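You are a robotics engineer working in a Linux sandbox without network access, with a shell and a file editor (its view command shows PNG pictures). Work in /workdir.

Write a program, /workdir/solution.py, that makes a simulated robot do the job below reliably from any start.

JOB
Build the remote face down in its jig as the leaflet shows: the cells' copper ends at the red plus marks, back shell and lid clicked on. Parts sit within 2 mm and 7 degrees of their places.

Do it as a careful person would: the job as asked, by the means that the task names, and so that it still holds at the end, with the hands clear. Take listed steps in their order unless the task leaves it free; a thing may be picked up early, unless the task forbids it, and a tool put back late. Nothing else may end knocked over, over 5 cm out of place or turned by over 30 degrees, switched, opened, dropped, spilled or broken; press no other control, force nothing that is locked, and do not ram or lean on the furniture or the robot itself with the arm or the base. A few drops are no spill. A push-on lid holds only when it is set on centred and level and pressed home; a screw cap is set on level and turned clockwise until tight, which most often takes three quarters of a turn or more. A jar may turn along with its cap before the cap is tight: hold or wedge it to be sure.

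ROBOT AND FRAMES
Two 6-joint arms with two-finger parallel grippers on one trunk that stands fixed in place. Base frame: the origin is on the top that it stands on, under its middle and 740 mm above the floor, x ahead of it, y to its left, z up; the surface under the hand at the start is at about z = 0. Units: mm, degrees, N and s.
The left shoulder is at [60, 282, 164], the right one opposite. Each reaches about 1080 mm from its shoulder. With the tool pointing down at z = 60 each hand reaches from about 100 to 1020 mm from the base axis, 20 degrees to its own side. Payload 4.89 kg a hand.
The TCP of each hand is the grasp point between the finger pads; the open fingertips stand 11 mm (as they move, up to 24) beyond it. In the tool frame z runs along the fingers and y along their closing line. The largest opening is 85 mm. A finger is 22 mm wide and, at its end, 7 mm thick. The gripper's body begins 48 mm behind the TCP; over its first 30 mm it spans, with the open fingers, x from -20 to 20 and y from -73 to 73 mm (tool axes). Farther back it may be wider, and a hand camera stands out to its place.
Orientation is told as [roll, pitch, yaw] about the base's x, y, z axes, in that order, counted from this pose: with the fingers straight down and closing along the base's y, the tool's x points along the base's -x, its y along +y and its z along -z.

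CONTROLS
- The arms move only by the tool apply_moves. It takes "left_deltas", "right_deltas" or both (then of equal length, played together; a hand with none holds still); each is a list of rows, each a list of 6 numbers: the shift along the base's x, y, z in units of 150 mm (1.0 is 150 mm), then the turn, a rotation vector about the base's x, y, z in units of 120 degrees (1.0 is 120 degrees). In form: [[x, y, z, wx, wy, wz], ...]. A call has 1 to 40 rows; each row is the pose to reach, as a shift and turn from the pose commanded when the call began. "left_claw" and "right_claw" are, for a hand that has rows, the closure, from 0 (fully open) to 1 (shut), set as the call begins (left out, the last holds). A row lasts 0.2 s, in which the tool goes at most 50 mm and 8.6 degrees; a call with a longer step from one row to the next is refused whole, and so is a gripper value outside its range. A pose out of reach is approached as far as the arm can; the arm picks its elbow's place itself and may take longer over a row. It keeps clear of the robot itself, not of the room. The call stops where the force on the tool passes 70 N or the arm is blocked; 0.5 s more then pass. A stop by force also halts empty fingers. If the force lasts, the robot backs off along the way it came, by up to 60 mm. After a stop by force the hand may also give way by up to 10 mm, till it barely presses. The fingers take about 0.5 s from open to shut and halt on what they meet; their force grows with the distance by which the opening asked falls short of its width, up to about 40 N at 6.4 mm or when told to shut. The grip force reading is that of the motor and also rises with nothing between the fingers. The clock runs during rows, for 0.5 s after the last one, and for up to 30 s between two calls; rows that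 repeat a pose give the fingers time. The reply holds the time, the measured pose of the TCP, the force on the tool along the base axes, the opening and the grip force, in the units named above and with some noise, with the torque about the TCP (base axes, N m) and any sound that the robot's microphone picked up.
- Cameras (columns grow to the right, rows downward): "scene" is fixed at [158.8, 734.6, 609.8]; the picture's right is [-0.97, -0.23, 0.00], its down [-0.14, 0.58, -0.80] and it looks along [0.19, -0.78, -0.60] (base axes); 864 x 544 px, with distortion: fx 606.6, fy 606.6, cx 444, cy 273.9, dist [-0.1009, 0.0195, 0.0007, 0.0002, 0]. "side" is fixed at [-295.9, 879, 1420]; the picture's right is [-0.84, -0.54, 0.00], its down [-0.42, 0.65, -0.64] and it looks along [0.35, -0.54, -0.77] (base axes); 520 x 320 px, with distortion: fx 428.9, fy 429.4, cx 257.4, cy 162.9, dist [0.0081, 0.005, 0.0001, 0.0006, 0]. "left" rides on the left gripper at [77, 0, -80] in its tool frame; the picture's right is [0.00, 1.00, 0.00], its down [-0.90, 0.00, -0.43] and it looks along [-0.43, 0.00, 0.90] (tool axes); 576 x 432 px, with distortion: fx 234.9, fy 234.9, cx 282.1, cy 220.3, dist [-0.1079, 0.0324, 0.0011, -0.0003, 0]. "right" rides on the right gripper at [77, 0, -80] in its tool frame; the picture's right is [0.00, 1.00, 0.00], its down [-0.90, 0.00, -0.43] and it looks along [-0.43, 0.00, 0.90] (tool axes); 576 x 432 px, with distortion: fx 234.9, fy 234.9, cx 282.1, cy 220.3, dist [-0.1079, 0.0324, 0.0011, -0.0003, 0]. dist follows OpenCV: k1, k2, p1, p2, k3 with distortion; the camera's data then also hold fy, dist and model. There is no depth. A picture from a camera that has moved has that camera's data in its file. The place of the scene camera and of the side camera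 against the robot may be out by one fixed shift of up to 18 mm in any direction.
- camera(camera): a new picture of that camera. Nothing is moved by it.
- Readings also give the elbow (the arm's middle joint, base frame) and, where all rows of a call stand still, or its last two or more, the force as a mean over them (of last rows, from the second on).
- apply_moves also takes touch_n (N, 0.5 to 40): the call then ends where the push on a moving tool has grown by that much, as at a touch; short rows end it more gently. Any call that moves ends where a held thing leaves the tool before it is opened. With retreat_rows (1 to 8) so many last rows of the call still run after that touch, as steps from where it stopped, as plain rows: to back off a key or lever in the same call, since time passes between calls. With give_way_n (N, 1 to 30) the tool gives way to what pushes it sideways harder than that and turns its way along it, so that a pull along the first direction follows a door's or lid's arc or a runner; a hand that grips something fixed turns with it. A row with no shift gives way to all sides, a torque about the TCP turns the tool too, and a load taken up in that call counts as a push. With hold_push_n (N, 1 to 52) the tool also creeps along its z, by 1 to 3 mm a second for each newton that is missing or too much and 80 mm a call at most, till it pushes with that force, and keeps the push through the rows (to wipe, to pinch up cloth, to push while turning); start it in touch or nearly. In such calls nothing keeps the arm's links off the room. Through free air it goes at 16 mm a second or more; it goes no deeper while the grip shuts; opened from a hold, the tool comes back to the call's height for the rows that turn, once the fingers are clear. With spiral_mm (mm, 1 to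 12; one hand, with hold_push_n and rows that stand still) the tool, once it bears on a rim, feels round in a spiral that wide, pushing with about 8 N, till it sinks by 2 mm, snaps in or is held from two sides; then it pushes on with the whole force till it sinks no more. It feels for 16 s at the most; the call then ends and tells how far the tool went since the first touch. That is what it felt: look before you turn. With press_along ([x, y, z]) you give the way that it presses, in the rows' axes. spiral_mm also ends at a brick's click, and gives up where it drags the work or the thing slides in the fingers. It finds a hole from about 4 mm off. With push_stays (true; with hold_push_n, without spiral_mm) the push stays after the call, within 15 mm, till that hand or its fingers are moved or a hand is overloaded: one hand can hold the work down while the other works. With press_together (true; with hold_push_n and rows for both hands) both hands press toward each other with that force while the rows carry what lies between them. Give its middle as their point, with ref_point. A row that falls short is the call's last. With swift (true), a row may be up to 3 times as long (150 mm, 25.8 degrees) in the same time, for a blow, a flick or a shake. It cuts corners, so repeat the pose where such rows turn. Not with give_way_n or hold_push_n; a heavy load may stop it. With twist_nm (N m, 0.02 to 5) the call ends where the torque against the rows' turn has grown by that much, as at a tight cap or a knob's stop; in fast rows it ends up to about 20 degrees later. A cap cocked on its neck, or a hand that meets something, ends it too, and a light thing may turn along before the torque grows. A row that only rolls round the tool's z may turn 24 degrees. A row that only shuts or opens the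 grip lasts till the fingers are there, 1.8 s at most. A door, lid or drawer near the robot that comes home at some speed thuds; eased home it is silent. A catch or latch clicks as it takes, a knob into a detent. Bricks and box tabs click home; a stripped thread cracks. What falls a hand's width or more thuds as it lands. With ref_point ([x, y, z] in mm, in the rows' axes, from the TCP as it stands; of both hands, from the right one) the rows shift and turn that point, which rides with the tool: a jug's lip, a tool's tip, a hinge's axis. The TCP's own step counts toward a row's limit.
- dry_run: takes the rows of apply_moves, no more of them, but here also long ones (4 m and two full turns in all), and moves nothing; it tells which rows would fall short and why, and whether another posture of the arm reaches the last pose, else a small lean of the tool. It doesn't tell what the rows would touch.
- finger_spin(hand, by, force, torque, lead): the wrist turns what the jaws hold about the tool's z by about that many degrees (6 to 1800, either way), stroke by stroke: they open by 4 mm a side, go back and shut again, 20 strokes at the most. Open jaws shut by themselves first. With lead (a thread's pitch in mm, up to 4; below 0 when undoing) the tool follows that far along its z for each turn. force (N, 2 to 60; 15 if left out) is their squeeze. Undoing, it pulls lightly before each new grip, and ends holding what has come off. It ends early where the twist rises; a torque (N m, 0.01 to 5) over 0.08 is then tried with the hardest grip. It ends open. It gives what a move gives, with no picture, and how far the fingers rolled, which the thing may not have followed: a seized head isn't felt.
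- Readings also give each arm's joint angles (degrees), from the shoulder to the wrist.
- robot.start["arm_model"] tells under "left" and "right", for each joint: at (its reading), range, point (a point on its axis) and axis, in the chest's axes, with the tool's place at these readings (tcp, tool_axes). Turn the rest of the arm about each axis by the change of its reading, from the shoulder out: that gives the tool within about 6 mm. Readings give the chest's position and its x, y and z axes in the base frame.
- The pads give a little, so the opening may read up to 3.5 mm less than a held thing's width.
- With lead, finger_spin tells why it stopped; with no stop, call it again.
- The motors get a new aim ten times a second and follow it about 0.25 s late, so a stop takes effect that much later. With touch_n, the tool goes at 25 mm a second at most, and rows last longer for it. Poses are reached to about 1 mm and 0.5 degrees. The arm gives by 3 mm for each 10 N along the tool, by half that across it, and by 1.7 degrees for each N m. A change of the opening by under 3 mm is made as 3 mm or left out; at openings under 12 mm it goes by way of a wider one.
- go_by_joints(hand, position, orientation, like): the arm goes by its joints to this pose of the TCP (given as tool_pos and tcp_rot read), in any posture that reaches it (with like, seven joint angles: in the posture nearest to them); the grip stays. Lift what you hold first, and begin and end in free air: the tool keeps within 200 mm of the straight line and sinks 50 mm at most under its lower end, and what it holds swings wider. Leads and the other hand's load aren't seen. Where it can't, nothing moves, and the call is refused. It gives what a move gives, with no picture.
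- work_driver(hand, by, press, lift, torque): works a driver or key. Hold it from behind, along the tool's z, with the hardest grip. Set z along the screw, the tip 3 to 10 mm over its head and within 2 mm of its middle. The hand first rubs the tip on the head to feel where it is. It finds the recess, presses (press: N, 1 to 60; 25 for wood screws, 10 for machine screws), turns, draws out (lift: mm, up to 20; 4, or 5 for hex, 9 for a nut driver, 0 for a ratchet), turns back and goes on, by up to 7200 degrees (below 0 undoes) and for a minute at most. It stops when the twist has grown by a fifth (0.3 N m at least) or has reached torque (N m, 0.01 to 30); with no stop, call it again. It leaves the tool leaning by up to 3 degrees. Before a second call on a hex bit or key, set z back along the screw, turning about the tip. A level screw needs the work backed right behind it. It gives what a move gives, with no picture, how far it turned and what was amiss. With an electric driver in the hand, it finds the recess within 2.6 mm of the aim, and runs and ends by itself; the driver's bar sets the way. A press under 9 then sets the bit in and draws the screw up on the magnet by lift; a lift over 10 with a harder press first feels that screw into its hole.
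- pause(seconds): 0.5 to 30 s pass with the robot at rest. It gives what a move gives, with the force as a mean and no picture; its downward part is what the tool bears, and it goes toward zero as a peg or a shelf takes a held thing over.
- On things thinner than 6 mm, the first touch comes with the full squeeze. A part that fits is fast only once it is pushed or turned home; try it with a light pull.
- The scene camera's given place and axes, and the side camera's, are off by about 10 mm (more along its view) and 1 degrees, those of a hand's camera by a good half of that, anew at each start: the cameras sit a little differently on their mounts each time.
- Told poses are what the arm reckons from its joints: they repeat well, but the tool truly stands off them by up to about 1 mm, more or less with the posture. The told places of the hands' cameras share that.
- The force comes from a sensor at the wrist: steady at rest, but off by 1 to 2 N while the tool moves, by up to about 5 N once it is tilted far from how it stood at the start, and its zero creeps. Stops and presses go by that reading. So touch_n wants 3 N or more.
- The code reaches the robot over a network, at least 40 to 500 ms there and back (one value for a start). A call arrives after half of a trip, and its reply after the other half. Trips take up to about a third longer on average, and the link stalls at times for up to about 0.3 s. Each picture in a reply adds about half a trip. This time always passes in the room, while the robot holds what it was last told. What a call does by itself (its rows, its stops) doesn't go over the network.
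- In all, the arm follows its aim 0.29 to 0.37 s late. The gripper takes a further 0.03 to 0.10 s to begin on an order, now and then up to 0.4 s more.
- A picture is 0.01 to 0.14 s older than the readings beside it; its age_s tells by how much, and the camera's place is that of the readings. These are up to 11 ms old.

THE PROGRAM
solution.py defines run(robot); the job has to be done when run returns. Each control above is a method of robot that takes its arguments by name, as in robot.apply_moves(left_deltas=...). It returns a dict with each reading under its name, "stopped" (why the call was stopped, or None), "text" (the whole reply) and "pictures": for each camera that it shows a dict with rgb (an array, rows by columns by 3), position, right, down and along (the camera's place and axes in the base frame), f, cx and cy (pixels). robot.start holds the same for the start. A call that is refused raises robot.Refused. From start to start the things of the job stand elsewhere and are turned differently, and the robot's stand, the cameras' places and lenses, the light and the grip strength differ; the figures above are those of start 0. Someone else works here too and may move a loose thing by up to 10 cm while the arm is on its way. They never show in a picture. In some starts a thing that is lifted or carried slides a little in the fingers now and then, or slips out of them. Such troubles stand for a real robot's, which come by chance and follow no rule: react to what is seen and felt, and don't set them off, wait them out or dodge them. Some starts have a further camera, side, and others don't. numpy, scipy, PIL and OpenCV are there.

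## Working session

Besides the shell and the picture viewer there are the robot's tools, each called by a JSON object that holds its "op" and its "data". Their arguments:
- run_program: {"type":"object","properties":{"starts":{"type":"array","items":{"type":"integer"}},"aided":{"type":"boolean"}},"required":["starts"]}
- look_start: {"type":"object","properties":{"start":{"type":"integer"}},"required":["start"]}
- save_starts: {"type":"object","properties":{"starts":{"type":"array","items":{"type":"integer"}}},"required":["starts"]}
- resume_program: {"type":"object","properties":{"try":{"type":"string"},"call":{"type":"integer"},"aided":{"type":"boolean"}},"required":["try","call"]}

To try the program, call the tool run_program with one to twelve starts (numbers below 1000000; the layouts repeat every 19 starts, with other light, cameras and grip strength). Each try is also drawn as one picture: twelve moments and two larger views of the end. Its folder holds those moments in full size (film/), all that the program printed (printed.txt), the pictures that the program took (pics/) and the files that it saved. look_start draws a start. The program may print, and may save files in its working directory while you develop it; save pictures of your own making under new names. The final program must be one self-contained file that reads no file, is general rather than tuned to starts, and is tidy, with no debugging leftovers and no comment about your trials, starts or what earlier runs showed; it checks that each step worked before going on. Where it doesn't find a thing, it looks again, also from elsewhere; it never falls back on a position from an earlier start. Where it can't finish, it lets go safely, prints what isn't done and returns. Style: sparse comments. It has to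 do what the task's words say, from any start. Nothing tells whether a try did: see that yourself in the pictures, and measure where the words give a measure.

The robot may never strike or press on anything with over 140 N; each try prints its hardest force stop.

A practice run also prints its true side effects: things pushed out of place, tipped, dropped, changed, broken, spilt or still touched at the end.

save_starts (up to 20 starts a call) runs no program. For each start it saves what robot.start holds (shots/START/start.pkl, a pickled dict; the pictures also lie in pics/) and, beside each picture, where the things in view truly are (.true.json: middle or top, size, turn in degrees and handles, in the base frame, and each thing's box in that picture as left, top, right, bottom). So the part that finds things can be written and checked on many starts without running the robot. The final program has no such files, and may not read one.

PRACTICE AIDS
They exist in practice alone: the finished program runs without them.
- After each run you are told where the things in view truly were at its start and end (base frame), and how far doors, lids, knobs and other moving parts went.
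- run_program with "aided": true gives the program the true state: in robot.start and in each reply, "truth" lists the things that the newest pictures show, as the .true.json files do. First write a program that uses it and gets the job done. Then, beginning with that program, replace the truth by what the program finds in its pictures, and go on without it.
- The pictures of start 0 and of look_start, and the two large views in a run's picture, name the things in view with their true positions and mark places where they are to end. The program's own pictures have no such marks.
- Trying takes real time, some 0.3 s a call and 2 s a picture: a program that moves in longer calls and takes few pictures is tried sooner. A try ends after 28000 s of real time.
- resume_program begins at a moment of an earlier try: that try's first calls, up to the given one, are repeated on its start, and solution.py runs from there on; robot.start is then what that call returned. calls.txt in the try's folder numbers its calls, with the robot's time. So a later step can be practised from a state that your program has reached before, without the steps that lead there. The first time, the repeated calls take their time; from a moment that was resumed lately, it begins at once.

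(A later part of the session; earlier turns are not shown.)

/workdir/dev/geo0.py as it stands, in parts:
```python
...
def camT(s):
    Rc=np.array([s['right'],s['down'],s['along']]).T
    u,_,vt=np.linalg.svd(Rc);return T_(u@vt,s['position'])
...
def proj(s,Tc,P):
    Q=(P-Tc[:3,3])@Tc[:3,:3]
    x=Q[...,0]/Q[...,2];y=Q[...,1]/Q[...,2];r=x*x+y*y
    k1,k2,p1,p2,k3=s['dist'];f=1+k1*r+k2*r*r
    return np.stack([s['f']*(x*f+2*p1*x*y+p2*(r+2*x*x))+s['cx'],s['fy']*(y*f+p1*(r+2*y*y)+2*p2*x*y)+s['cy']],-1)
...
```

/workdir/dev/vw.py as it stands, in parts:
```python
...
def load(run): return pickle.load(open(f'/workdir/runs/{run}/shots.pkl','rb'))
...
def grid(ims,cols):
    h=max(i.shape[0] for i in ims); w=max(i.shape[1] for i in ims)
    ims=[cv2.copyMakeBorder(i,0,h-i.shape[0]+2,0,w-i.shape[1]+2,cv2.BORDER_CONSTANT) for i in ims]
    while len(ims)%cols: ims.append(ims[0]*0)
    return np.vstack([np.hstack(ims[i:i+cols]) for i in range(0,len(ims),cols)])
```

```bash
cd /workdir && ls && ls runs dev src && cat src/p1_geometry.py && cat src/p4_motion.py && cat dev/e5.py
```

```text
dev
pics
runs
shots
solution.py
src
start0
tmp
dev:
XL.pkl
ba.py
back.pkl
e1.py
e2.py
e3.py
e4.py
e5.py
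geo0.py
jig.pkl
jig2.pkl
lib0.py
m_back.py
m_jig.py
t1.py
t2.py
t3.py
t4.py
t5.py
vw.py

runs:
002_start10
003_start0
004_start0
005_start0
006_start0
007_start0
008_start12
008_start18
008_start3
008_start9

src:
p1_geometry.py
p4_motion.py
"""Builds the remote in its jig with two arms, guided by the hand cameras and by touch.

Lengths are in mm and angles in degrees. Poses are 4x4 matrices.
"""
import itertools

import cv2
import numpy as np
from scipy import ndimage
from scipy.spatial.transform import Rotation


# ---------------------------------------------------------------- geometry

def pose(x=0.0, y=0.0, z=0.0, yaw=0.0, pitch=0.0, roll=0.0):
    T = np.eye(4)
    T[:3, :3] = Rotation.from_euler('xyz', [roll, pitch, yaw], degrees=True).as_matrix()
    T[:3, 3] = x, y, z
    return T


def twist(v):
    """Poses from shifts and rotation vectors, (..., 6)."""
    v = np.asarray(v, float)
    T = np.zeros(v.shape[:-1] + (4, 4))
    T[..., :3, :3] = Rotation.from_rotvec(v[..., 3:], degrees=True).as_matrix()
    T[..., :3, 3] = v[..., :3]
    T[..., 3, 3] = 1
    return T


def untwist(T):
    return np.r_[T[:3, 3], Rotation.from_matrix(T[:3, :3]).as_rotvec(degrees=True)]


def inv(T):
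    return np.linalg.inv(T)


def apply(T, points):
    return np.asarray(points, float) @ T[:3, :3].T + T[:3, 3]


def shifted(T, x=0.0, y=0.0, z=0.0):
    return pose(x, y, z) @ T


def wrap(angle):
    return (angle + 180.0) % 360.0 - 180.0


def norm(v):
    return np.linalg.norm(v, axis=-1)


def yaw_of(T):
    return np.degrees(np.arctan2(T[1, 0] - T[0, 1], T[0, 0] + T[1, 1]))


def tilt_of(T):
    return np.degrees(np.arccos(np.clip(T[2, 2], -1, 1)))


def turn_between(A, B):
    return norm(untwist(inv(A) @ B)[3:])


def levelled(T):
    return pose(*T[:3, 3], yaw_of(T))


DOWN = pose(pitch=180)
CAMERA_LEAN = 25.5
NOMINAL_MOUNT = pose(77, 0, -80, pitch=-CAMERA_LEAN) @ pose(yaw=90)
PAD_HALF, PAD_THICK = 11.0, 6.6
FULL_OPENING = 85.2


def tip_reach(opening):
    """How far the fingertips stand beyond the TCP."""
    return np.interp(opening, [0, 12.5, 17.2, 25.2, 38.5, 51.2, 60, 68.5, 77, 85.2],
                     [24.0, 24.5, 24.55, 24.25, 23.15, 21.15, 19.25, 17.05, 14.3, 11.1])


def mirrored(boxes, xs=(1,), ys=(1, -1)):
    return [sorted((b[0] * i, b[1] * i)) + sorted((b[2] * j, b[3] * j)) + list(b[4:])
            for b in boxes for i in xs for j in ys]


def gripper_boxes(opening):
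    """The gripper in its tool frame, as boxes (x0, x1, y0, y1, z0, z1)."""
    y, tip = opening / 2, tip_reach(opening)
    return np.array(mirrored([[-PAD_HALF, PAD_HALF, y, y + PAD_THICK, tip - 38, tip],
                              [-8, 8, y, y + 13.5, tip - 38, tip - 4.5],
                              [-19.5, 19.5, y + 1, y + 17, tip - 50, tip - 33],
                              [-15, 15, y + 1, y + 35, tip - 58, tip - 36],
                              [-20, 20, min(y, 12), 74, -70, tip - 52],
                              [-38, 38, 0, 45, -150, -52]]))


def blocked(points, eye, boxes, shrink=0.2):
    """Which points the boxes hide from the eye."""
    if not len(boxes):
        return np.zeros(len(points), bool)
    ray = (eye - points)[:, None] + 1e-9
    a = (boxes[:, 0::2] + shrink - points[:, None]) / ray
    b = (boxes[:, 1::2] - shrink - points[:, None]) / ray
    near, far = np.minimum(a, b).max(2), np.maximum(a, b).min(2)
    return ((far > np.maximum(near, 0)) & (near < 1)).any(1)


def distance_to(points, boxes):
    """Signed distance from each point to the nearest box."""
    d = np.maximum(boxes[:, 0::2] - points[:, None], points[:, None] - boxes[:, 1::2])
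    return (norm(np.maximum(d, 0)) + np.minimum(d.max(2), 0)).min(1)


class Stuck(Exception):
    """A step could not be done this time."""


# ---------------------------------------------------------------- arms

WRIST_LENGTH, WRIST_OFFSET = 242.0, 134.0
ROW_SHIFT, ROW_TURN = 46.0, 8.0


def tool_at(x, y, z, yaw=0.0, lean=0.0):
    """A tool pose; a positive lean swings the fingers toward the camera's side."""
    return pose(x, y, z, yaw, lean) @ DOWN


def split_turn(T):
    """A tool's turn about the vertical, and the tilt (rotation vector) that remains."""
    upright = T @ DOWN
    yaw = yaw_of(upright)
    return yaw, untwist(pose(yaw=-yaw) @ upright)[3:]


class Link:
    """Passes calls to the robot and keeps its newest readings."""

    def __init__(self, robot):
        self.robot = robot
        self.readings = dict(robot.start)

    def call(self, control, **arguments):
        try:
            reply = getattr(self.robot, control)(**arguments)
        except self.robot.Refused as refusal:
            raise Stuck(f'{control} was refused: {refusal}')
        self.readings.update(reply)
        return reply


class Hand:
    def __init__(self, link, name):
        self.link, self.name = link, name
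        self.side = 1 if name == 'left' else -1
        self.base = np.array(link.readings['arm_model'][name]['point'][0][:2])
        self.mount = NOMINAL_MOUNT.copy()
        self.calibrated = False
        self.parked = False

    def read(self, what):
        return np.array(self.link.readings[f'{self.name}_{what}'], float)

    @property
    def tool(self):
        roll, pitch, yaw = self.read('tcp_rot')
        return pose(*self.read('tool_pos'), yaw, pitch, roll) @ DOWN

    @property
    def opening(self):
        return float(self.read('gripper_width'))

    def polar(self, T):
        d = T[:2, 3] - WRIST_LENGTH * T[:2, 2] - self.base
        return norm(d), np.degrees(np.arctan2(d[1], d[0]))

    def heading(self, T):
        radius, angle = self.polar(T)
        return angle + self.side * np.degrees(np.arcsin(min(1.0, WRIST_OFFSET / radius)))

    def wrist_turn(self, T):
        return wrap(split_turn(T)[0] - self.heading(T))

    def may_reach(self, T):
        """A quick test of the limits of the arm; dry_run has the last word."""
        radius, _ = self.polar(T)
        return 242 < radius < 905 and norm(T[:2, 3] - self.base) > 135 and abs(self.wrist_turn(T)) < 168

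    def between(self, A, B, step, turn):
        """Poses from A to B. Long ways curve round the arm's base; the wrist never passes its stop."""
        (yaw_a, tilt_a), (yaw_b, tilt_b) = split_turn(A), split_turn(B)
        swing = wrap(yaw_b - yaw_a)
        way = B[:3, 3] - A[:3, 3]
        far = norm(way[:2]) > 60
        if far or abs(swing) > 10:
            swing = self.heading(B) + self.wrist_turn(B) - self.heading(A) - self.wrist_turn(A)
        a, b = complex(*(A[:2, 3] - self.base)), complex(*(B[:2, 3] - self.base))
        n = int(np.ceil(max(norm(way) * (1.25 if far else 1) / step, np.hypot(swing, norm(tilt_b - tilt_a)) / turn, 1)))
        poses = []
        for t in np.arange(1, n + 1) / n:
            p = A[:3, 3] + t * way
            if far:
                c = a / abs(a) * (abs(a) + t * (abs(b) - abs(a))) * np.exp(1j * t * np.angle(b / a))
                if abs(c) < 300 or abs(complex(*(p[:2] - self.base))) < 300:
                    p[:2] = self.base + [c.real, c.imag]
            poses.append(pose(*p, yaw_a + t * swing) @ twist(np.r_[0, 0, 0, tilt_a + t * (tilt_b - tilt_a)]) @ DOWN)
        return poses

    def path(self, goals, step=ROW_SHIFT, turn=ROW_TURN):
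        poses = [self.tool]
        for goal in goals:
            poses += self.between(poses[-1], goal, step, turn)
        return poses[1:]

    @staticmethod
    def rows(start, poses):
        return [[*((T[:3, 3] - start[:3, 3]) / 150), *(untwist(T @ inv(start))[3:] / 120)] for T in poses]

    def reaches(self, *goals):
        rows = self.rows(self.tool, self.path(goals, 400, 80)[:40])
        return 'every row is in reach' in self.link.call('dry_run', **{self.name + '_deltas': rows})['text']

    def play(self, poses, opening=None, **options):
        """Runs through the poses; returns why it was stopped, or None."""
        if opening is not None:
            options[self.name + '_claw'] = float(np.clip(1 - opening / FULL_OPENING, 0, 1))
        start = self.tool
        self.parked = False
        for i in range(0, len(poses), 40):
            chunk = poses[i:i + 40]
            stopped = self.link.call('apply_moves', **{self.name + '_deltas': self.rows(start, chunk)}, **options)['stopped']
            if stopped:
                return stopped
            start = chunk[-1]
        return None

    def move(self, *goals, step=ROW_SHIFT, turn=ROW_TURN, rest=1, opening=None):
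        poses = self.path(goals, step, turn)
        stopped = self.play(poses + poses[-1:] * rest, opening)
        if stopped:
            raise Stuck(stopped)
        if norm(self.tool[:3, 3] - goals[-1][:3, 3]) > 8:
            raise Stuck(f'the {self.name} arm fell short')

    def look(self):
        picture = self.link.call('camera', camera=self.name)['pictures'][self.name]
        return View(picture, self.name, self.tool, self.opening, self.mount)

    def looking_at(self, target, distance, yaw=0.0, lean=CAMERA_LEAN):
        """The tool pose that has the target on the camera's axis."""
        T = tool_at(0, 0, 0, yaw, lean)
        return shifted(T, *(target - apply(T @ self.mount, [0, 0, distance])))

    def parking_pose(self):
        """High and turned inward, so that the shoulder leaves the table beside the base free."""
        return pose(*self.base, 0, -65 * self.side) @ tool_at(230, -WRIST_OFFSET * self.side, 580)
import pickle
def View(picture, name, tool, opening, mount): return dict(picture=picture, name=name, tool=tool, opening=opening)
def run(robot):
    link = Link(robot); H = {n: Hand(link, n) for n in ('left', 'right')}; L, R = H['left'], H['right']
    shots = []
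    def shot(h, tag):
        v = h.look(); v['tag'] = tag; v['truth'] = link.readings['truth']; shots.append(v)
    def thing(name, k=0):
        T = [t for t in link.readings['truth'] if t['name'] == name]
        return T[k] if len(T) > k else None
    def park(h):
        P = h.parking_pose(); h.move(shifted(h.tool, z=max(0, 250 - h.tool[2, 3])), P, rest=0)
    for h in (L, R):
        T = h.tool; T[2, 3] = 350
        h.move(T, tool_at(380, 400 * h.side, 350), rest=0)
    park(L)
    for h, o in ((R, L), (L, R)):
        for y in (430, 140):
            h.move(h.looking_at(np.array([350., y * h.side, 0]), 340)); shot(h, 'high')
        j = thing('front shell'); c = np.array(j['centre'])
        for yaw, lean, d in ((0, CAMERA_LEAN, 170), (-70 * h.side, 0, 150), (70 * h.side, 0, 150)):
            h.move(h.looking_at(c, d, yaw, lean), rest=2); shot(h, 'calib')
        for x, y in ((300, 150), (300, 380)):
            h.move(h.looking_at(np.array([x, y * h.side, 0.]), 220)); shot(h, 'low')
        for name, k in (('display', 0), ('key mat', 0), ('orange power button', 0), ('circuit board', 0), ('red window', 0), ('contact plate', 0), ('back shell', 0), ('small black cell', 0), ('battery lid', 0)):
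            t = thing(name, k)
            if t is None: continue
            c = np.array(t['centre'])
            own = L if c[1] > 0 else R
            if not own.may_reach(tool_at(*c, own.heading(tool_at(*c)))) or norm(c[:2] - own.base) < 250: own = R if own is L else L
            if own is not h: continue
            along = name in ('red window', 'contact plate')
            for yaw in sorted((t['yaw'] + 90 * along, t['yaw'] + 90 * along + 180), key=lambda a: abs(wrap(a))):
                T = tool_at(c[0], c[1], c[2] + 60, yaw)
                if h.may_reach(T) and h.reaches(shifted(T, z=40), T): break
            else: print('no reach', name, h.name); continue
            try:
                h.move(shifted(h.tool, z=20), shifted(T, z=20), T, rest=2); shot(h, 'hover ' + name)
                if name in ('red window', 'contact plate'):
                    U = tool_at(c[0], c[1], c[2] + 45, yaw - 60 * np.sign(h.wrist_turn(T)))
                    h.move(U, rest=2); shot(h, 'hover2 ' + name)
            except Stuck as e: print(name, e)
        if h is R: h.move(shifted(h.tool, z=60), tool_at(380, -250, 250), rest=0); park(h); L.move(tool_at(380, 400, 350), rest=0)
    pickle.dump(shots, open('shots.pkl', 'wb'))
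```

```bash
cd /workdir; ls runs/008_start3 runs/008_start3/film; cat runs/008_start3/printed.txt; cat runs/008_start3/calls.txt | cut -c1-200
```

```text
runs/008_start3:
calls.txt
film
film.png
pics
printed.txt
solution.py

runs/008_start3/film:
00_0s.png
01_0s.png
02_0s.png
03_9s.png
04_9s.png
05_9s.png
06_9s.png
07_9s.png
08_9s.png
09_10s.png
10_10s.png
11_10s.png
Traceback (most recent call last):
  File "solution.py", line 279, in run
    h.move(h.looking_at(np.array([350., y * h.side, 0]), 340)); shot(h, 'high')
    ~~~~~~^^^^^^^^^^^^^^^^^^^^^^^^^^^^^^^^^^^^^^^^^^^^^^^^^^^^
  File "solution.py", line 245, in move
    raise Stuck(stopped)
<run_path>.Stuck: stopped in row 5 (right hand): the arm was blocked (forearm on something outside); the commanded pose is now the measured one
1 1.6 s apply_moves
2 4.9 s apply_moves
3 8.7 s apply_moves
4 10.3 s apply_moves
```

View /workdir/runs/008_start3/film.png

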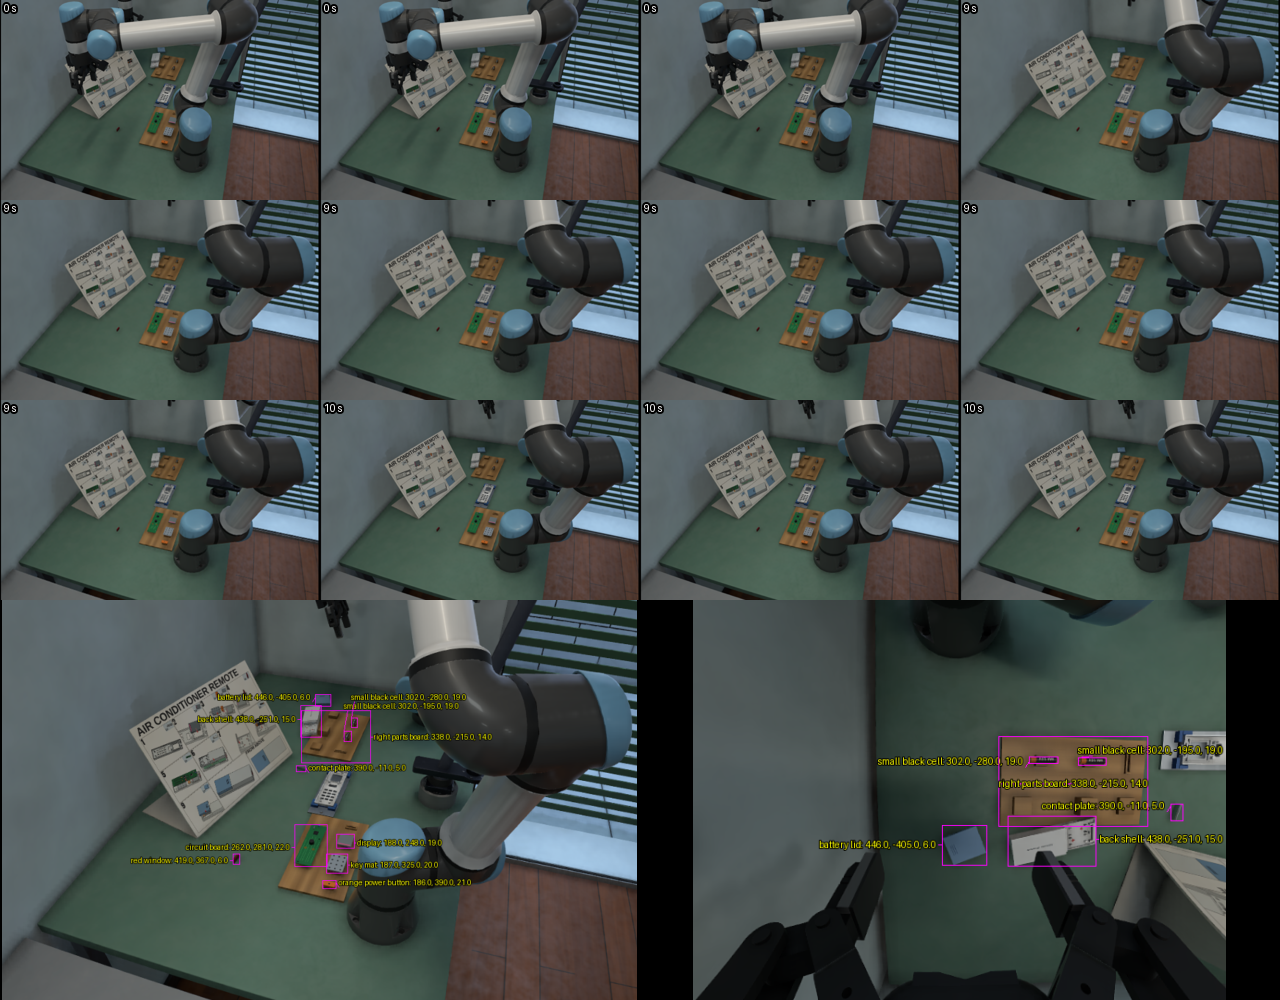

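```bash
cd /workdir && cat dev/vw.py dev/geo0.py && python -c "
import pickle,numpy as np
s=pickle.load(open('shots/3/start.pkl','rb'))
print(s.keys()); 
import pprint; pprint.pprint(s['arm_model'],width=160,compact=True)
print({k:(v if k!='rgb' else v.shape) for k,v in s['pictures']['right'].items()})
"
```

```text
import pickle,sys,cv2,numpy as np
def load(run): return pickle.load(open(f'/workdir/runs/{run}/shots.pkl','rb'))
def show(d,scale=2,rot=True,crop=None,gain=None):
    im=d['rgb'][:,:,::-1]
    if crop: im=im[crop[1]:crop[3],crop[0]:crop[2]]
    g=gain or 235/np.percentile(im,99.5)
    im=np.clip(im*float(g),0,255).astype(np.uint8)
    im=cv2.resize(im,None,fx=scale,fy=scale,interpolation=cv2.INTER_CUBIC)
    return np.ascontiguousarray(im[::-1,::-1]) if rot else im
def grid(ims,cols):
    h=max(i.shape[0] for i in ims); w=max(i.shape[1] for i in ims)
    ims=[cv2.copyMakeBorder(i,0,h-i.shape[0]+2,0,w-i.shape[1]+2,cv2.BORDER_CONSTANT) for i in ims]
    while len(ims)%cols: ims.append(ims[0]*0)
    return np.vstack([np.hstack(ims[i:i+cols]) for i in range(0,len(ims),cols)])
import numpy as np, cv2, pickle
from scipy.spatial.transform import Rotation as Rot
from lib0 import *
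from vw import *
np.set_printoptions(precision=2,suppress=True,linewidth=170)
def T_(R,p):
    T=np.eye(4);T[:3,:3]=R;T[:3,3]=p;return T
def Tv(v): return T_(Rot.from_rotvec(v[3:6],degrees=True).as_matrix(),v[:3])
def Txyz(x,y,z,yaw): return T_(Rz(yaw),[x,y,z])
def camT(s):
    Rc=np.array([s['right'],s['down'],s['along']]).T
    u,_,vt=np.linalg.svd(Rc);return T_(u@vt,s['position'])
def toolT(s):
    return T_(rpy2R(s['read'][s['cam']+'_tcp_rot']),s['read'][s['cam']+'_tool_pos'])
def proj(s,Tc,P):
    Q=(P-Tc[:3,3])@Tc[:3,:3]
    x=Q[...,0]/Q[...,2];y=Q[...,1]/Q[...,2];r=x*x+y*y
    k1,k2,p1,p2,k3=s['dist'];f=1+k1*r+k2*r*r
    return np.stack([s['f']*(x*f+2*p1*x*y+p2*(r+2*x*x))+s['cx'],s['fy']*(y*f+p1*(r+2*y*y)+2*p2*x*y)+s['cy']],-1)
def app(T,P): return P@T[:3,:3].T+T[:3,3]
def ortho(s,Tc,To,ur,vr,z,k=8):
    u=np.arange(ur[0]*k,ur[1]*k+1)/k;v=np.arange(vr[1]*k,vr[0]*k-1,-1)/k
    U,V=np.meshgrid(u,v);P=np.stack([U,V,U*0+z],-1)
    q=proj(s,Tc,app(To,P)).astype(np.float32)
    return cv2.remap(s['rgb'][:,:,::-1],q[...,0],q[...,1],cv2.INTER_CUBIC)
def ticks(im,ur,vr,k,step=5,gain=None):
    im=np.clip(im*(gain or 240/np.percentile(im,99.5)),0,255).astype(np.uint8).copy()
    for u in range(int(np.ceil(ur[0]/step))*step,int(ur[1])+1,step):
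        x=int(round((u-ur[0])*k))
        for v in range(int(np.ceil(vr[0]/step))*step,int(vr[1])+1,step):
            y=int(round((vr[1]-v)*k)); cv2.circle(im,(x,y),1,(0,255,255),-1)
        if u%(2*step)==0: cv2.putText(im,str(u),(x-10,12),0,0.4,(0,255,255),1)
    for v in range(int(np.ceil(vr[0]/step))*step,int(vr[1])+1,step):
        if v%(2*step)==0: cv2.putText(im,str(v),(0,int((vr[1]-v)*k)+4),0,0.4,(0,255,255),1)
    return im
dict_keys(['stopped', 'text', 'time', 'left_tool_pos', 'left_tcp_rot', 'left_ft_force', 'left_ft_torque', 'left_gripper_width', 'left_finger_force', 'left_joint angles', 'left_elbow', 'right_tool_pos', 'right_tcp_rot', 'right_ft_force', 'right_ft_torque', 'right_gripper_width', 'right_finger_force', 'right_joint angles', 'right_elbow', 'chest position', 'chest axes', 'pictures', 'arm_model'])
{'left': {'at': [-22.72, -14.1, 0.0, 107.92, 93.79, 89.99, -22.71],
          'axis': [[0.0, 0.0, -1.0], [-0.3863, 0.9224, 0.0], [0.0, 0.0, 0.0], [-0.3863, 0.9224, 0.0], [0.3863, -0.9224, 0.0], [0.9224, 0.3863, -0.0005],
                   [0.0003, 0.0004, 1.0]],
          'point': [[60.0, 420.0, 0.0], [113.3, 292.7, 0.0], [113.3, 292.7, 0.0], [-32.8, 373.6, 412.2], [328.0, 524.6, 386.1], [377.0, 407.5, 386.1],
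                    [469.2, 446.1, 286.1]],
          'range': [[-170.0, 170.0], [-95.0, 112.0], [0.0, 0.0], [2.0, 164.0], [-66.0, 273.0], [-170.0, 170.0], [-175.0, 175.0]],
          'slides': [False, False, False, False, False, False, False],
          'tcp': [469.2, 446.0, 144.0],
          'tool_axes': [[-1.0, -0.0001, 0.0003], [-0.0001, 1.0, -0.0004], [-0.0003, -0.0004, -1.0]]},
 'right': {'at': [19.13, 11.35, 0.0, 91.58, 102.88, 89.93, 19.18],
           'axis': [[0.0, 0.0, 1.0], [-0.3278, 0.9448, 0.0], [0.0, 0.0, 0.0], [-0.3278, 0.9448, 0.0], [0.3278, -0.9448, 0.0], [-0.9448, -0.3278, 0.0008],
                    [-0.0012, 0.0009, -1.0]],
           'point': [[60.0, -420.0, 0.0], [14.8, -289.6, 0.0], [14.8, -289.6, 0.0], [136.7, -386.0, 416.7], [497.7, -260.8, 329.0], [456.0, -140.8, 329.0],
                     [550.4, -107.9, 229.0]],
           'range': [[-170.0, 170.0], [-95.0, 112.0], [0.0, 0.0], [2.0, 164.0], [-66.0, 273.0], [-170.0, 170.0], [-175.0, 175.0]],
           'slides': [False, False, False, False, False, False, False],
           'tcp': [550.2, -107.8, 86.9],
           'tool_axes': [[-1.0, 0.0008, 0.0012], [0.0008, 1.0, 0.0009], [-0.0012, 0.0009, -1.0]]}}
{'position': array([ 473.7, -108.1,  331.2]), 'right': array([4.e-04, 1.e+00, 1.e-03]), 'down': array([ 9.034e-01, -8.000e-04,  4.288e-01]), 'along': array([ 4.288e-01,  7.000e-04, -9.034e-01]), 'f': 234.9, 'cx': 282.1, 'cy': 220.3, 'fy': 234.9, 'dist': array([-0.1079,  0.0324,  0.0011, -0.0003,  0.    ]), 'model': 'radial', 'age_s': 0.042, 'rgb': (432, 576, 3)}
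```

```bash
cd /workdir/dev && cat > t6.py <<'E'
from geo0 import *
ims=[]
for k in range(19):
    s=pickle.load(open(f'../shots/{k}/start.pkl','rb'))
    row=[]
    for cam in ('left','right'):
        p=s['pictures'][cam]
        Tc=camT(p)
        xs=np.arange(900,100,-4.);ys=np.arange(1000,0,-4.) if cam=='left' else np.arange(0,-1000,-4.)
        X,Y=np.meshgrid(xs,ys,indexing='ij');P=np.stack([X,Y,X*0],-1)
        q=proj(p,Tc,P).astype(np.float32)
        Q=(P-Tc[:3,3])@Tc[:3,:3]; bad=(np.hypot(Q[...,0],Q[...,1])/Q[...,2]>1.7)|(Q[...,2]<0); q[bad]=-5
        im=cv2.remap(p['rgb'][:,:,::-1],q[...,0],q[...,1],cv2.INTER_LINEAR)
        im=np.clip(im*(200/np.percentile(p['rgb'],98)),0,255).astype(np.uint8)
        row.append(im)
    im=np.hstack(row).copy()
    for y in range(-900,1000,100):
        x=int((1000-y)/4); cv2.line(im,(x,190),(x,200),(0,255,255),1)
        if abs(y) in(600,800): cv2.putText(im,str(abs(y)),(x-12,186),0,0.35,(0,255,255),1)
    for x in range(200,900,100):
        y=int((900-x)/4); cv2.line(im,(0,y),(8,y),(0,255,255),1); cv2.putText(im,str(x),(10,y+4),0,0.3,(0,255,255),1)
    cv2.putText(im,str(k),(240,20),0,0.7,(0,0,255),2)
    ims.append(im)
cv2.imwrite('../tmp/walls.png',grid(ims,3))
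E
python t6.py
```

```text
(no output)
```

View /workdir/tmp/walls.png

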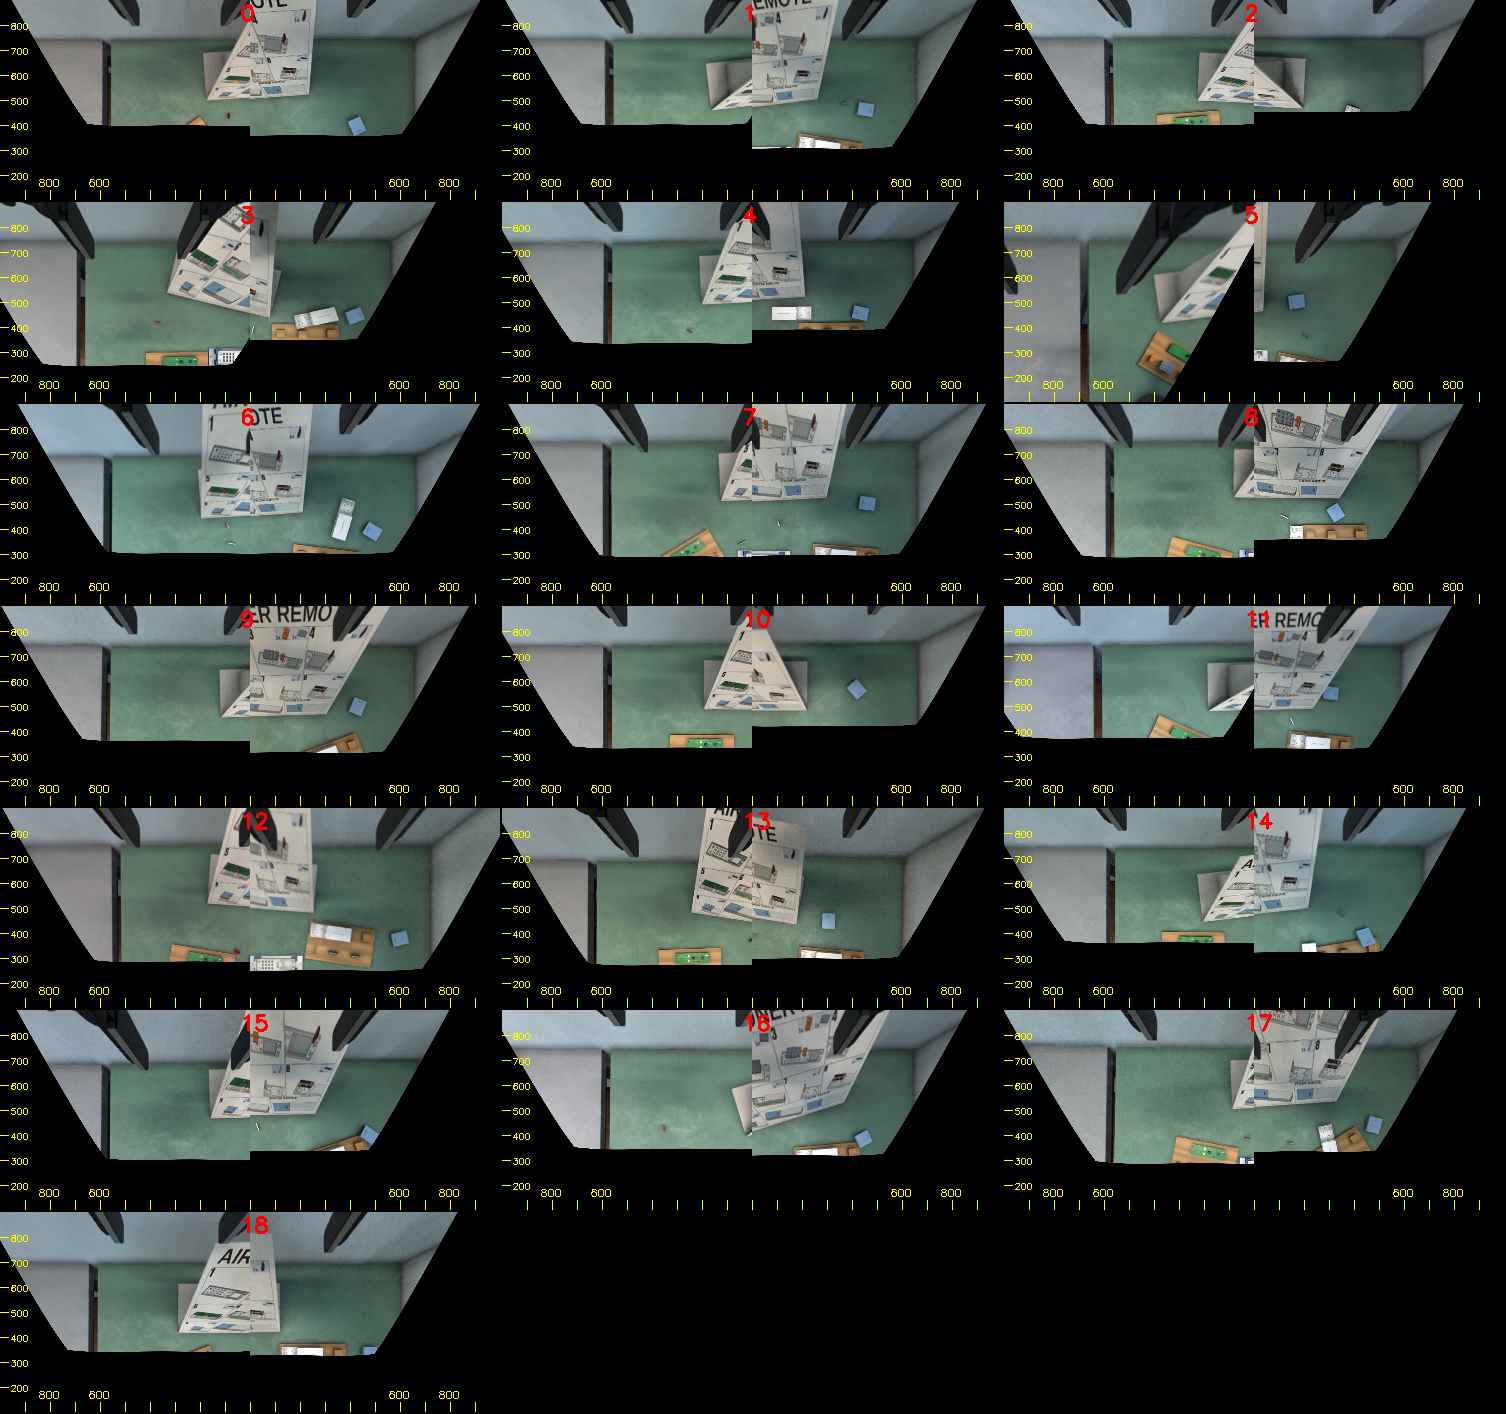

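```bash
cd /workdir
ls shots/3 shots/3/pics; python - <<'E'
import json,glob,numpy as np
t=json.load(open(glob.glob('shots/3/pics/*scene.true.json')[0]))
T=t['things'] if isinstance(t,dict) and 'things' in t else t
print(type(t), t.keys() if isinstance(t,dict) else '')
for x in T: print(x)
for k in range(19):
    D={}
    for f in glob.glob(f'shots/{k}/pics/*.true.json'):
        t=json.load(open(f)); T=t['things'] if isinstance(t,dict) else t
        for x in T: D[(x['name'],tuple(np.round(x['centre'])))]=x
    print(k,[(n[:6],[int(v) for v in c[:2]],round(x['yaw'])) for (n,c),x in D.items() if 'leaf' in n or 'cell' in n or 'lid' in n])
E
```

```text
shots/3:
pics
start.pkl

shots/3/pics:
000_left.json
000_left.png
000_left.true.json
000_right.json
000_right.png
000_right.true.json
000_scene.json
000_scene.png
000_scene.true.json
000_side.json
000_side.png
000_side.true.json
<class 'dict'> dict_keys(['time_s', 'things'])
{'name': 'display', 'centre': [188.0, 248.0, 19.0], 'size': [36.0, 34.0, 5.0], 'yaw': -89.0, 'tilt': 0, 'foot_top_z': [17.0, 22.0], 'box': [455, 318, 477, 337]}
{'name': 'key mat', 'centre': [187.0, 325.0, 20.0], 'size': [50.0, 38.0, 6.0], 'yaw': -89.0, 'tilt': 0, 'foot_top_z': [17.0, 24.0], 'box': [441, 345, 470, 371]}
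{'name': 'orange power button', 'centre': [186.0, 390.0, 21.0], 'size': [13.0, 28.0, 8.0], 'yaw': -89.0, 'tilt': 0, 'foot_top_z': [17.0, 25.0], 'box': [436, 381, 454, 392]}
{'name': 'red window', 'centre': [419.0, 367.0, 6.0], 'size': [5.0, 22.0, 12.0], 'yaw': -7.0, 'tilt': 0, 'foot_top_z': [0.0, 12.0], 'box': [314, 345, 323, 359]}
{'name': 'circuit board', 'centre': [262.0, 281.0, 22.0], 'size': [135.0, 40.0, 10.0], 'yaw': -89.0, 'tilt': 0, 'foot_top_z': [17.0, 27.0], 'box': [398, 305, 442, 362]}
{'name': 'contact plate', 'centre': [390.0, -11.0, 5.0], 'size': [3.0, 30.0, 10.0], 'yaw': -104.0, 'tilt': 0, 'foot_top_z': [0.0, 11.0], 'box': [400, 225, 413, 233]}
{'name': 'small black cell', 'centre': [302.0, -195.0, 19.0], 'size': [44.0, 10.0, 10.0], 'yaw': -90.0, 'tilt': 9, 'foot_top_z': [13.0, 25.0], 'box': [465, 178, 475, 192]}
{'name': 'small black cell', 'centre': [302.0, -280.0, 19.0], 'size': [44.0, 10.0, 10.0], 'yaw': -90.0, 'tilt': 9, 'foot_top_z': [13.0, 25.0], 'box': [475, 160, 483, 173]}
{'name': 'back shell', 'centre': [438.0, -251.0, 15.0], 'size': [153.0, 50.0, 22.0], 'yaw': -78.0, 'tilt': 10, 'foot_top_z': [-1.0, 30.0], 'box': [406, 143, 434, 186]}
{'name': 'battery lid', 'centre': [446.0, -405.0, 6.0], 'size': [60.0, 50.0, 13.0], 'yaw': -69.0, 'tilt': 0, 'foot_top_z': [0.0, 13.0], 'box': [426, 128, 447, 144]}
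{'name': 'leaflet', 'centre': [581.0, 104.0, 133.0], 'size': [420.0, 193.0, 265.0], 'yaw': -104.0, 'tilt': 0, 'foot_top_z': [0.0, 265.0], 'box': [172, 136, 396, 325]}
{'name': 'right parts board', 'centre': [338.0, -215.0, 14.0], 'size': [260.0, 150.0, 28.0], 'yaw': -90.0, 'tilt': 0, 'foot_top_z': [0.0, 28.0], 'box': [407, 150, 501, 221]}
{'name': 'front shell', 'centre': [278.0, 55.0, 14.0], 'size': [153.0, 50.0, 11.0], 'yaw': -90.0, 'tilt': 0, 'foot_top_z': [9.0, 20.0], 'box': [425, 229, 471, 282]}
{'name': 'left parts board', 'centre': [222.0, 290.0, 9.0], 'size': [250.0, 150.0, 17.0], 'yaw': -89.0, 'tilt': 0, 'foot_top_z': [0.0, 17.0], 'box': [375, 291, 483, 412]}
0 [('small ', [216, -332], -83), ('small ', [226, -416], -83), ('batter', [409, -425], -156), ('leafle', [613, -26], -86)]
1 [('small ', [241, -270], -100), ('small ', [227, -354], -100), ('batter', [461, -446], -99), ('leafle', [575, -35], -83)]
2 [('small ', [308, -331], -106), ('small ', [283, -412], -106), ('batter', [327, -515], -122), ('leafle', [582, 11], -93)]
3 [('small ', [302, -195], -90), ('small ', [302, -280], -90), ('batter', [446, -405], -69), ('leafle', [581, 104], -104)]
4 [('small ', [302, -295], -90), ('small ', [302, -380], -90), ('batter', [451, -433], 77), ('leafle', [603, 1], -87)]
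5 [('small ', [176, -178], -102), ('small ', [159, -262], -102), ('batter', [502, -161], 97), ('leafle', [536, 188], -83)]
6 [('small ', [233, -272], -98), ('small ', [221, -356], -98), ('batter', [403, -476], 58), ('leafle', [560, 4], -86)]
7 [('small ', [225, -342], -95), ('small ', [218, -427], -95), ('batter', [502, -453], 81), ('leafle', [614, -81], -88)]
8 [('small ', [302, -295], -90), ('small ', [302, -380], -90), ('batter', [461, -320], 32), ('leafle', [617, -128], -91)]
9 [('small ', [246, -318], -69), ('small ', [276, -397], -69), ('batter', [504, -424], -22), ('leafle', [563, -90], -88)]
10 [('small ', [203, -333], -82), ('small ', [215, -418], -82), ('batter', [567, -413], -140), ('leafle', [585, -11], -91)]
11 [('small ', [272, -236], -96), ('small ', [263, -320], -96), ('batter', [548, -307], -97), ('leafle', [577, -24], -89)]
12 [('small ', [326, -323], -98), ('small ', [313, -407], -98), ('batter', [380, -579], 104), ('leafle', [596, -42], -95)]
13 [('small ', [219, -295], -95), ('small ', [212, -380], -95), ('batter', [440, -308], -1), ('leafle', [553, 11], -99)]
14 [('small ', [258, -350], -80), ('small ', [273, -434], -80), ('batter', [393, -425], -163), ('leafle', [570, 12], -83)]
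15 [('small ', [258, -332], -71), ('small ', [285, -412], -71), ('batter', [407, -454], 55), ('leafle', [577, -41], -89)]
16 [('small ', [254, -287], -85), ('small ', [261, -372], -85), ('batter', [389, -442], -66), ('leafle', [563, -140], -73)]
17 [('small ', [261, -332], -59), ('small ', [305, -404], -59), ('batter', [438, -471], -16), ('leafle', [614, -111], -86)]
18 [('small ', [268, -230], -90), ('small ', [268, -315], -90), ('batter', [337, -473], 179), ('leafle', [521, 87], -90)]
```

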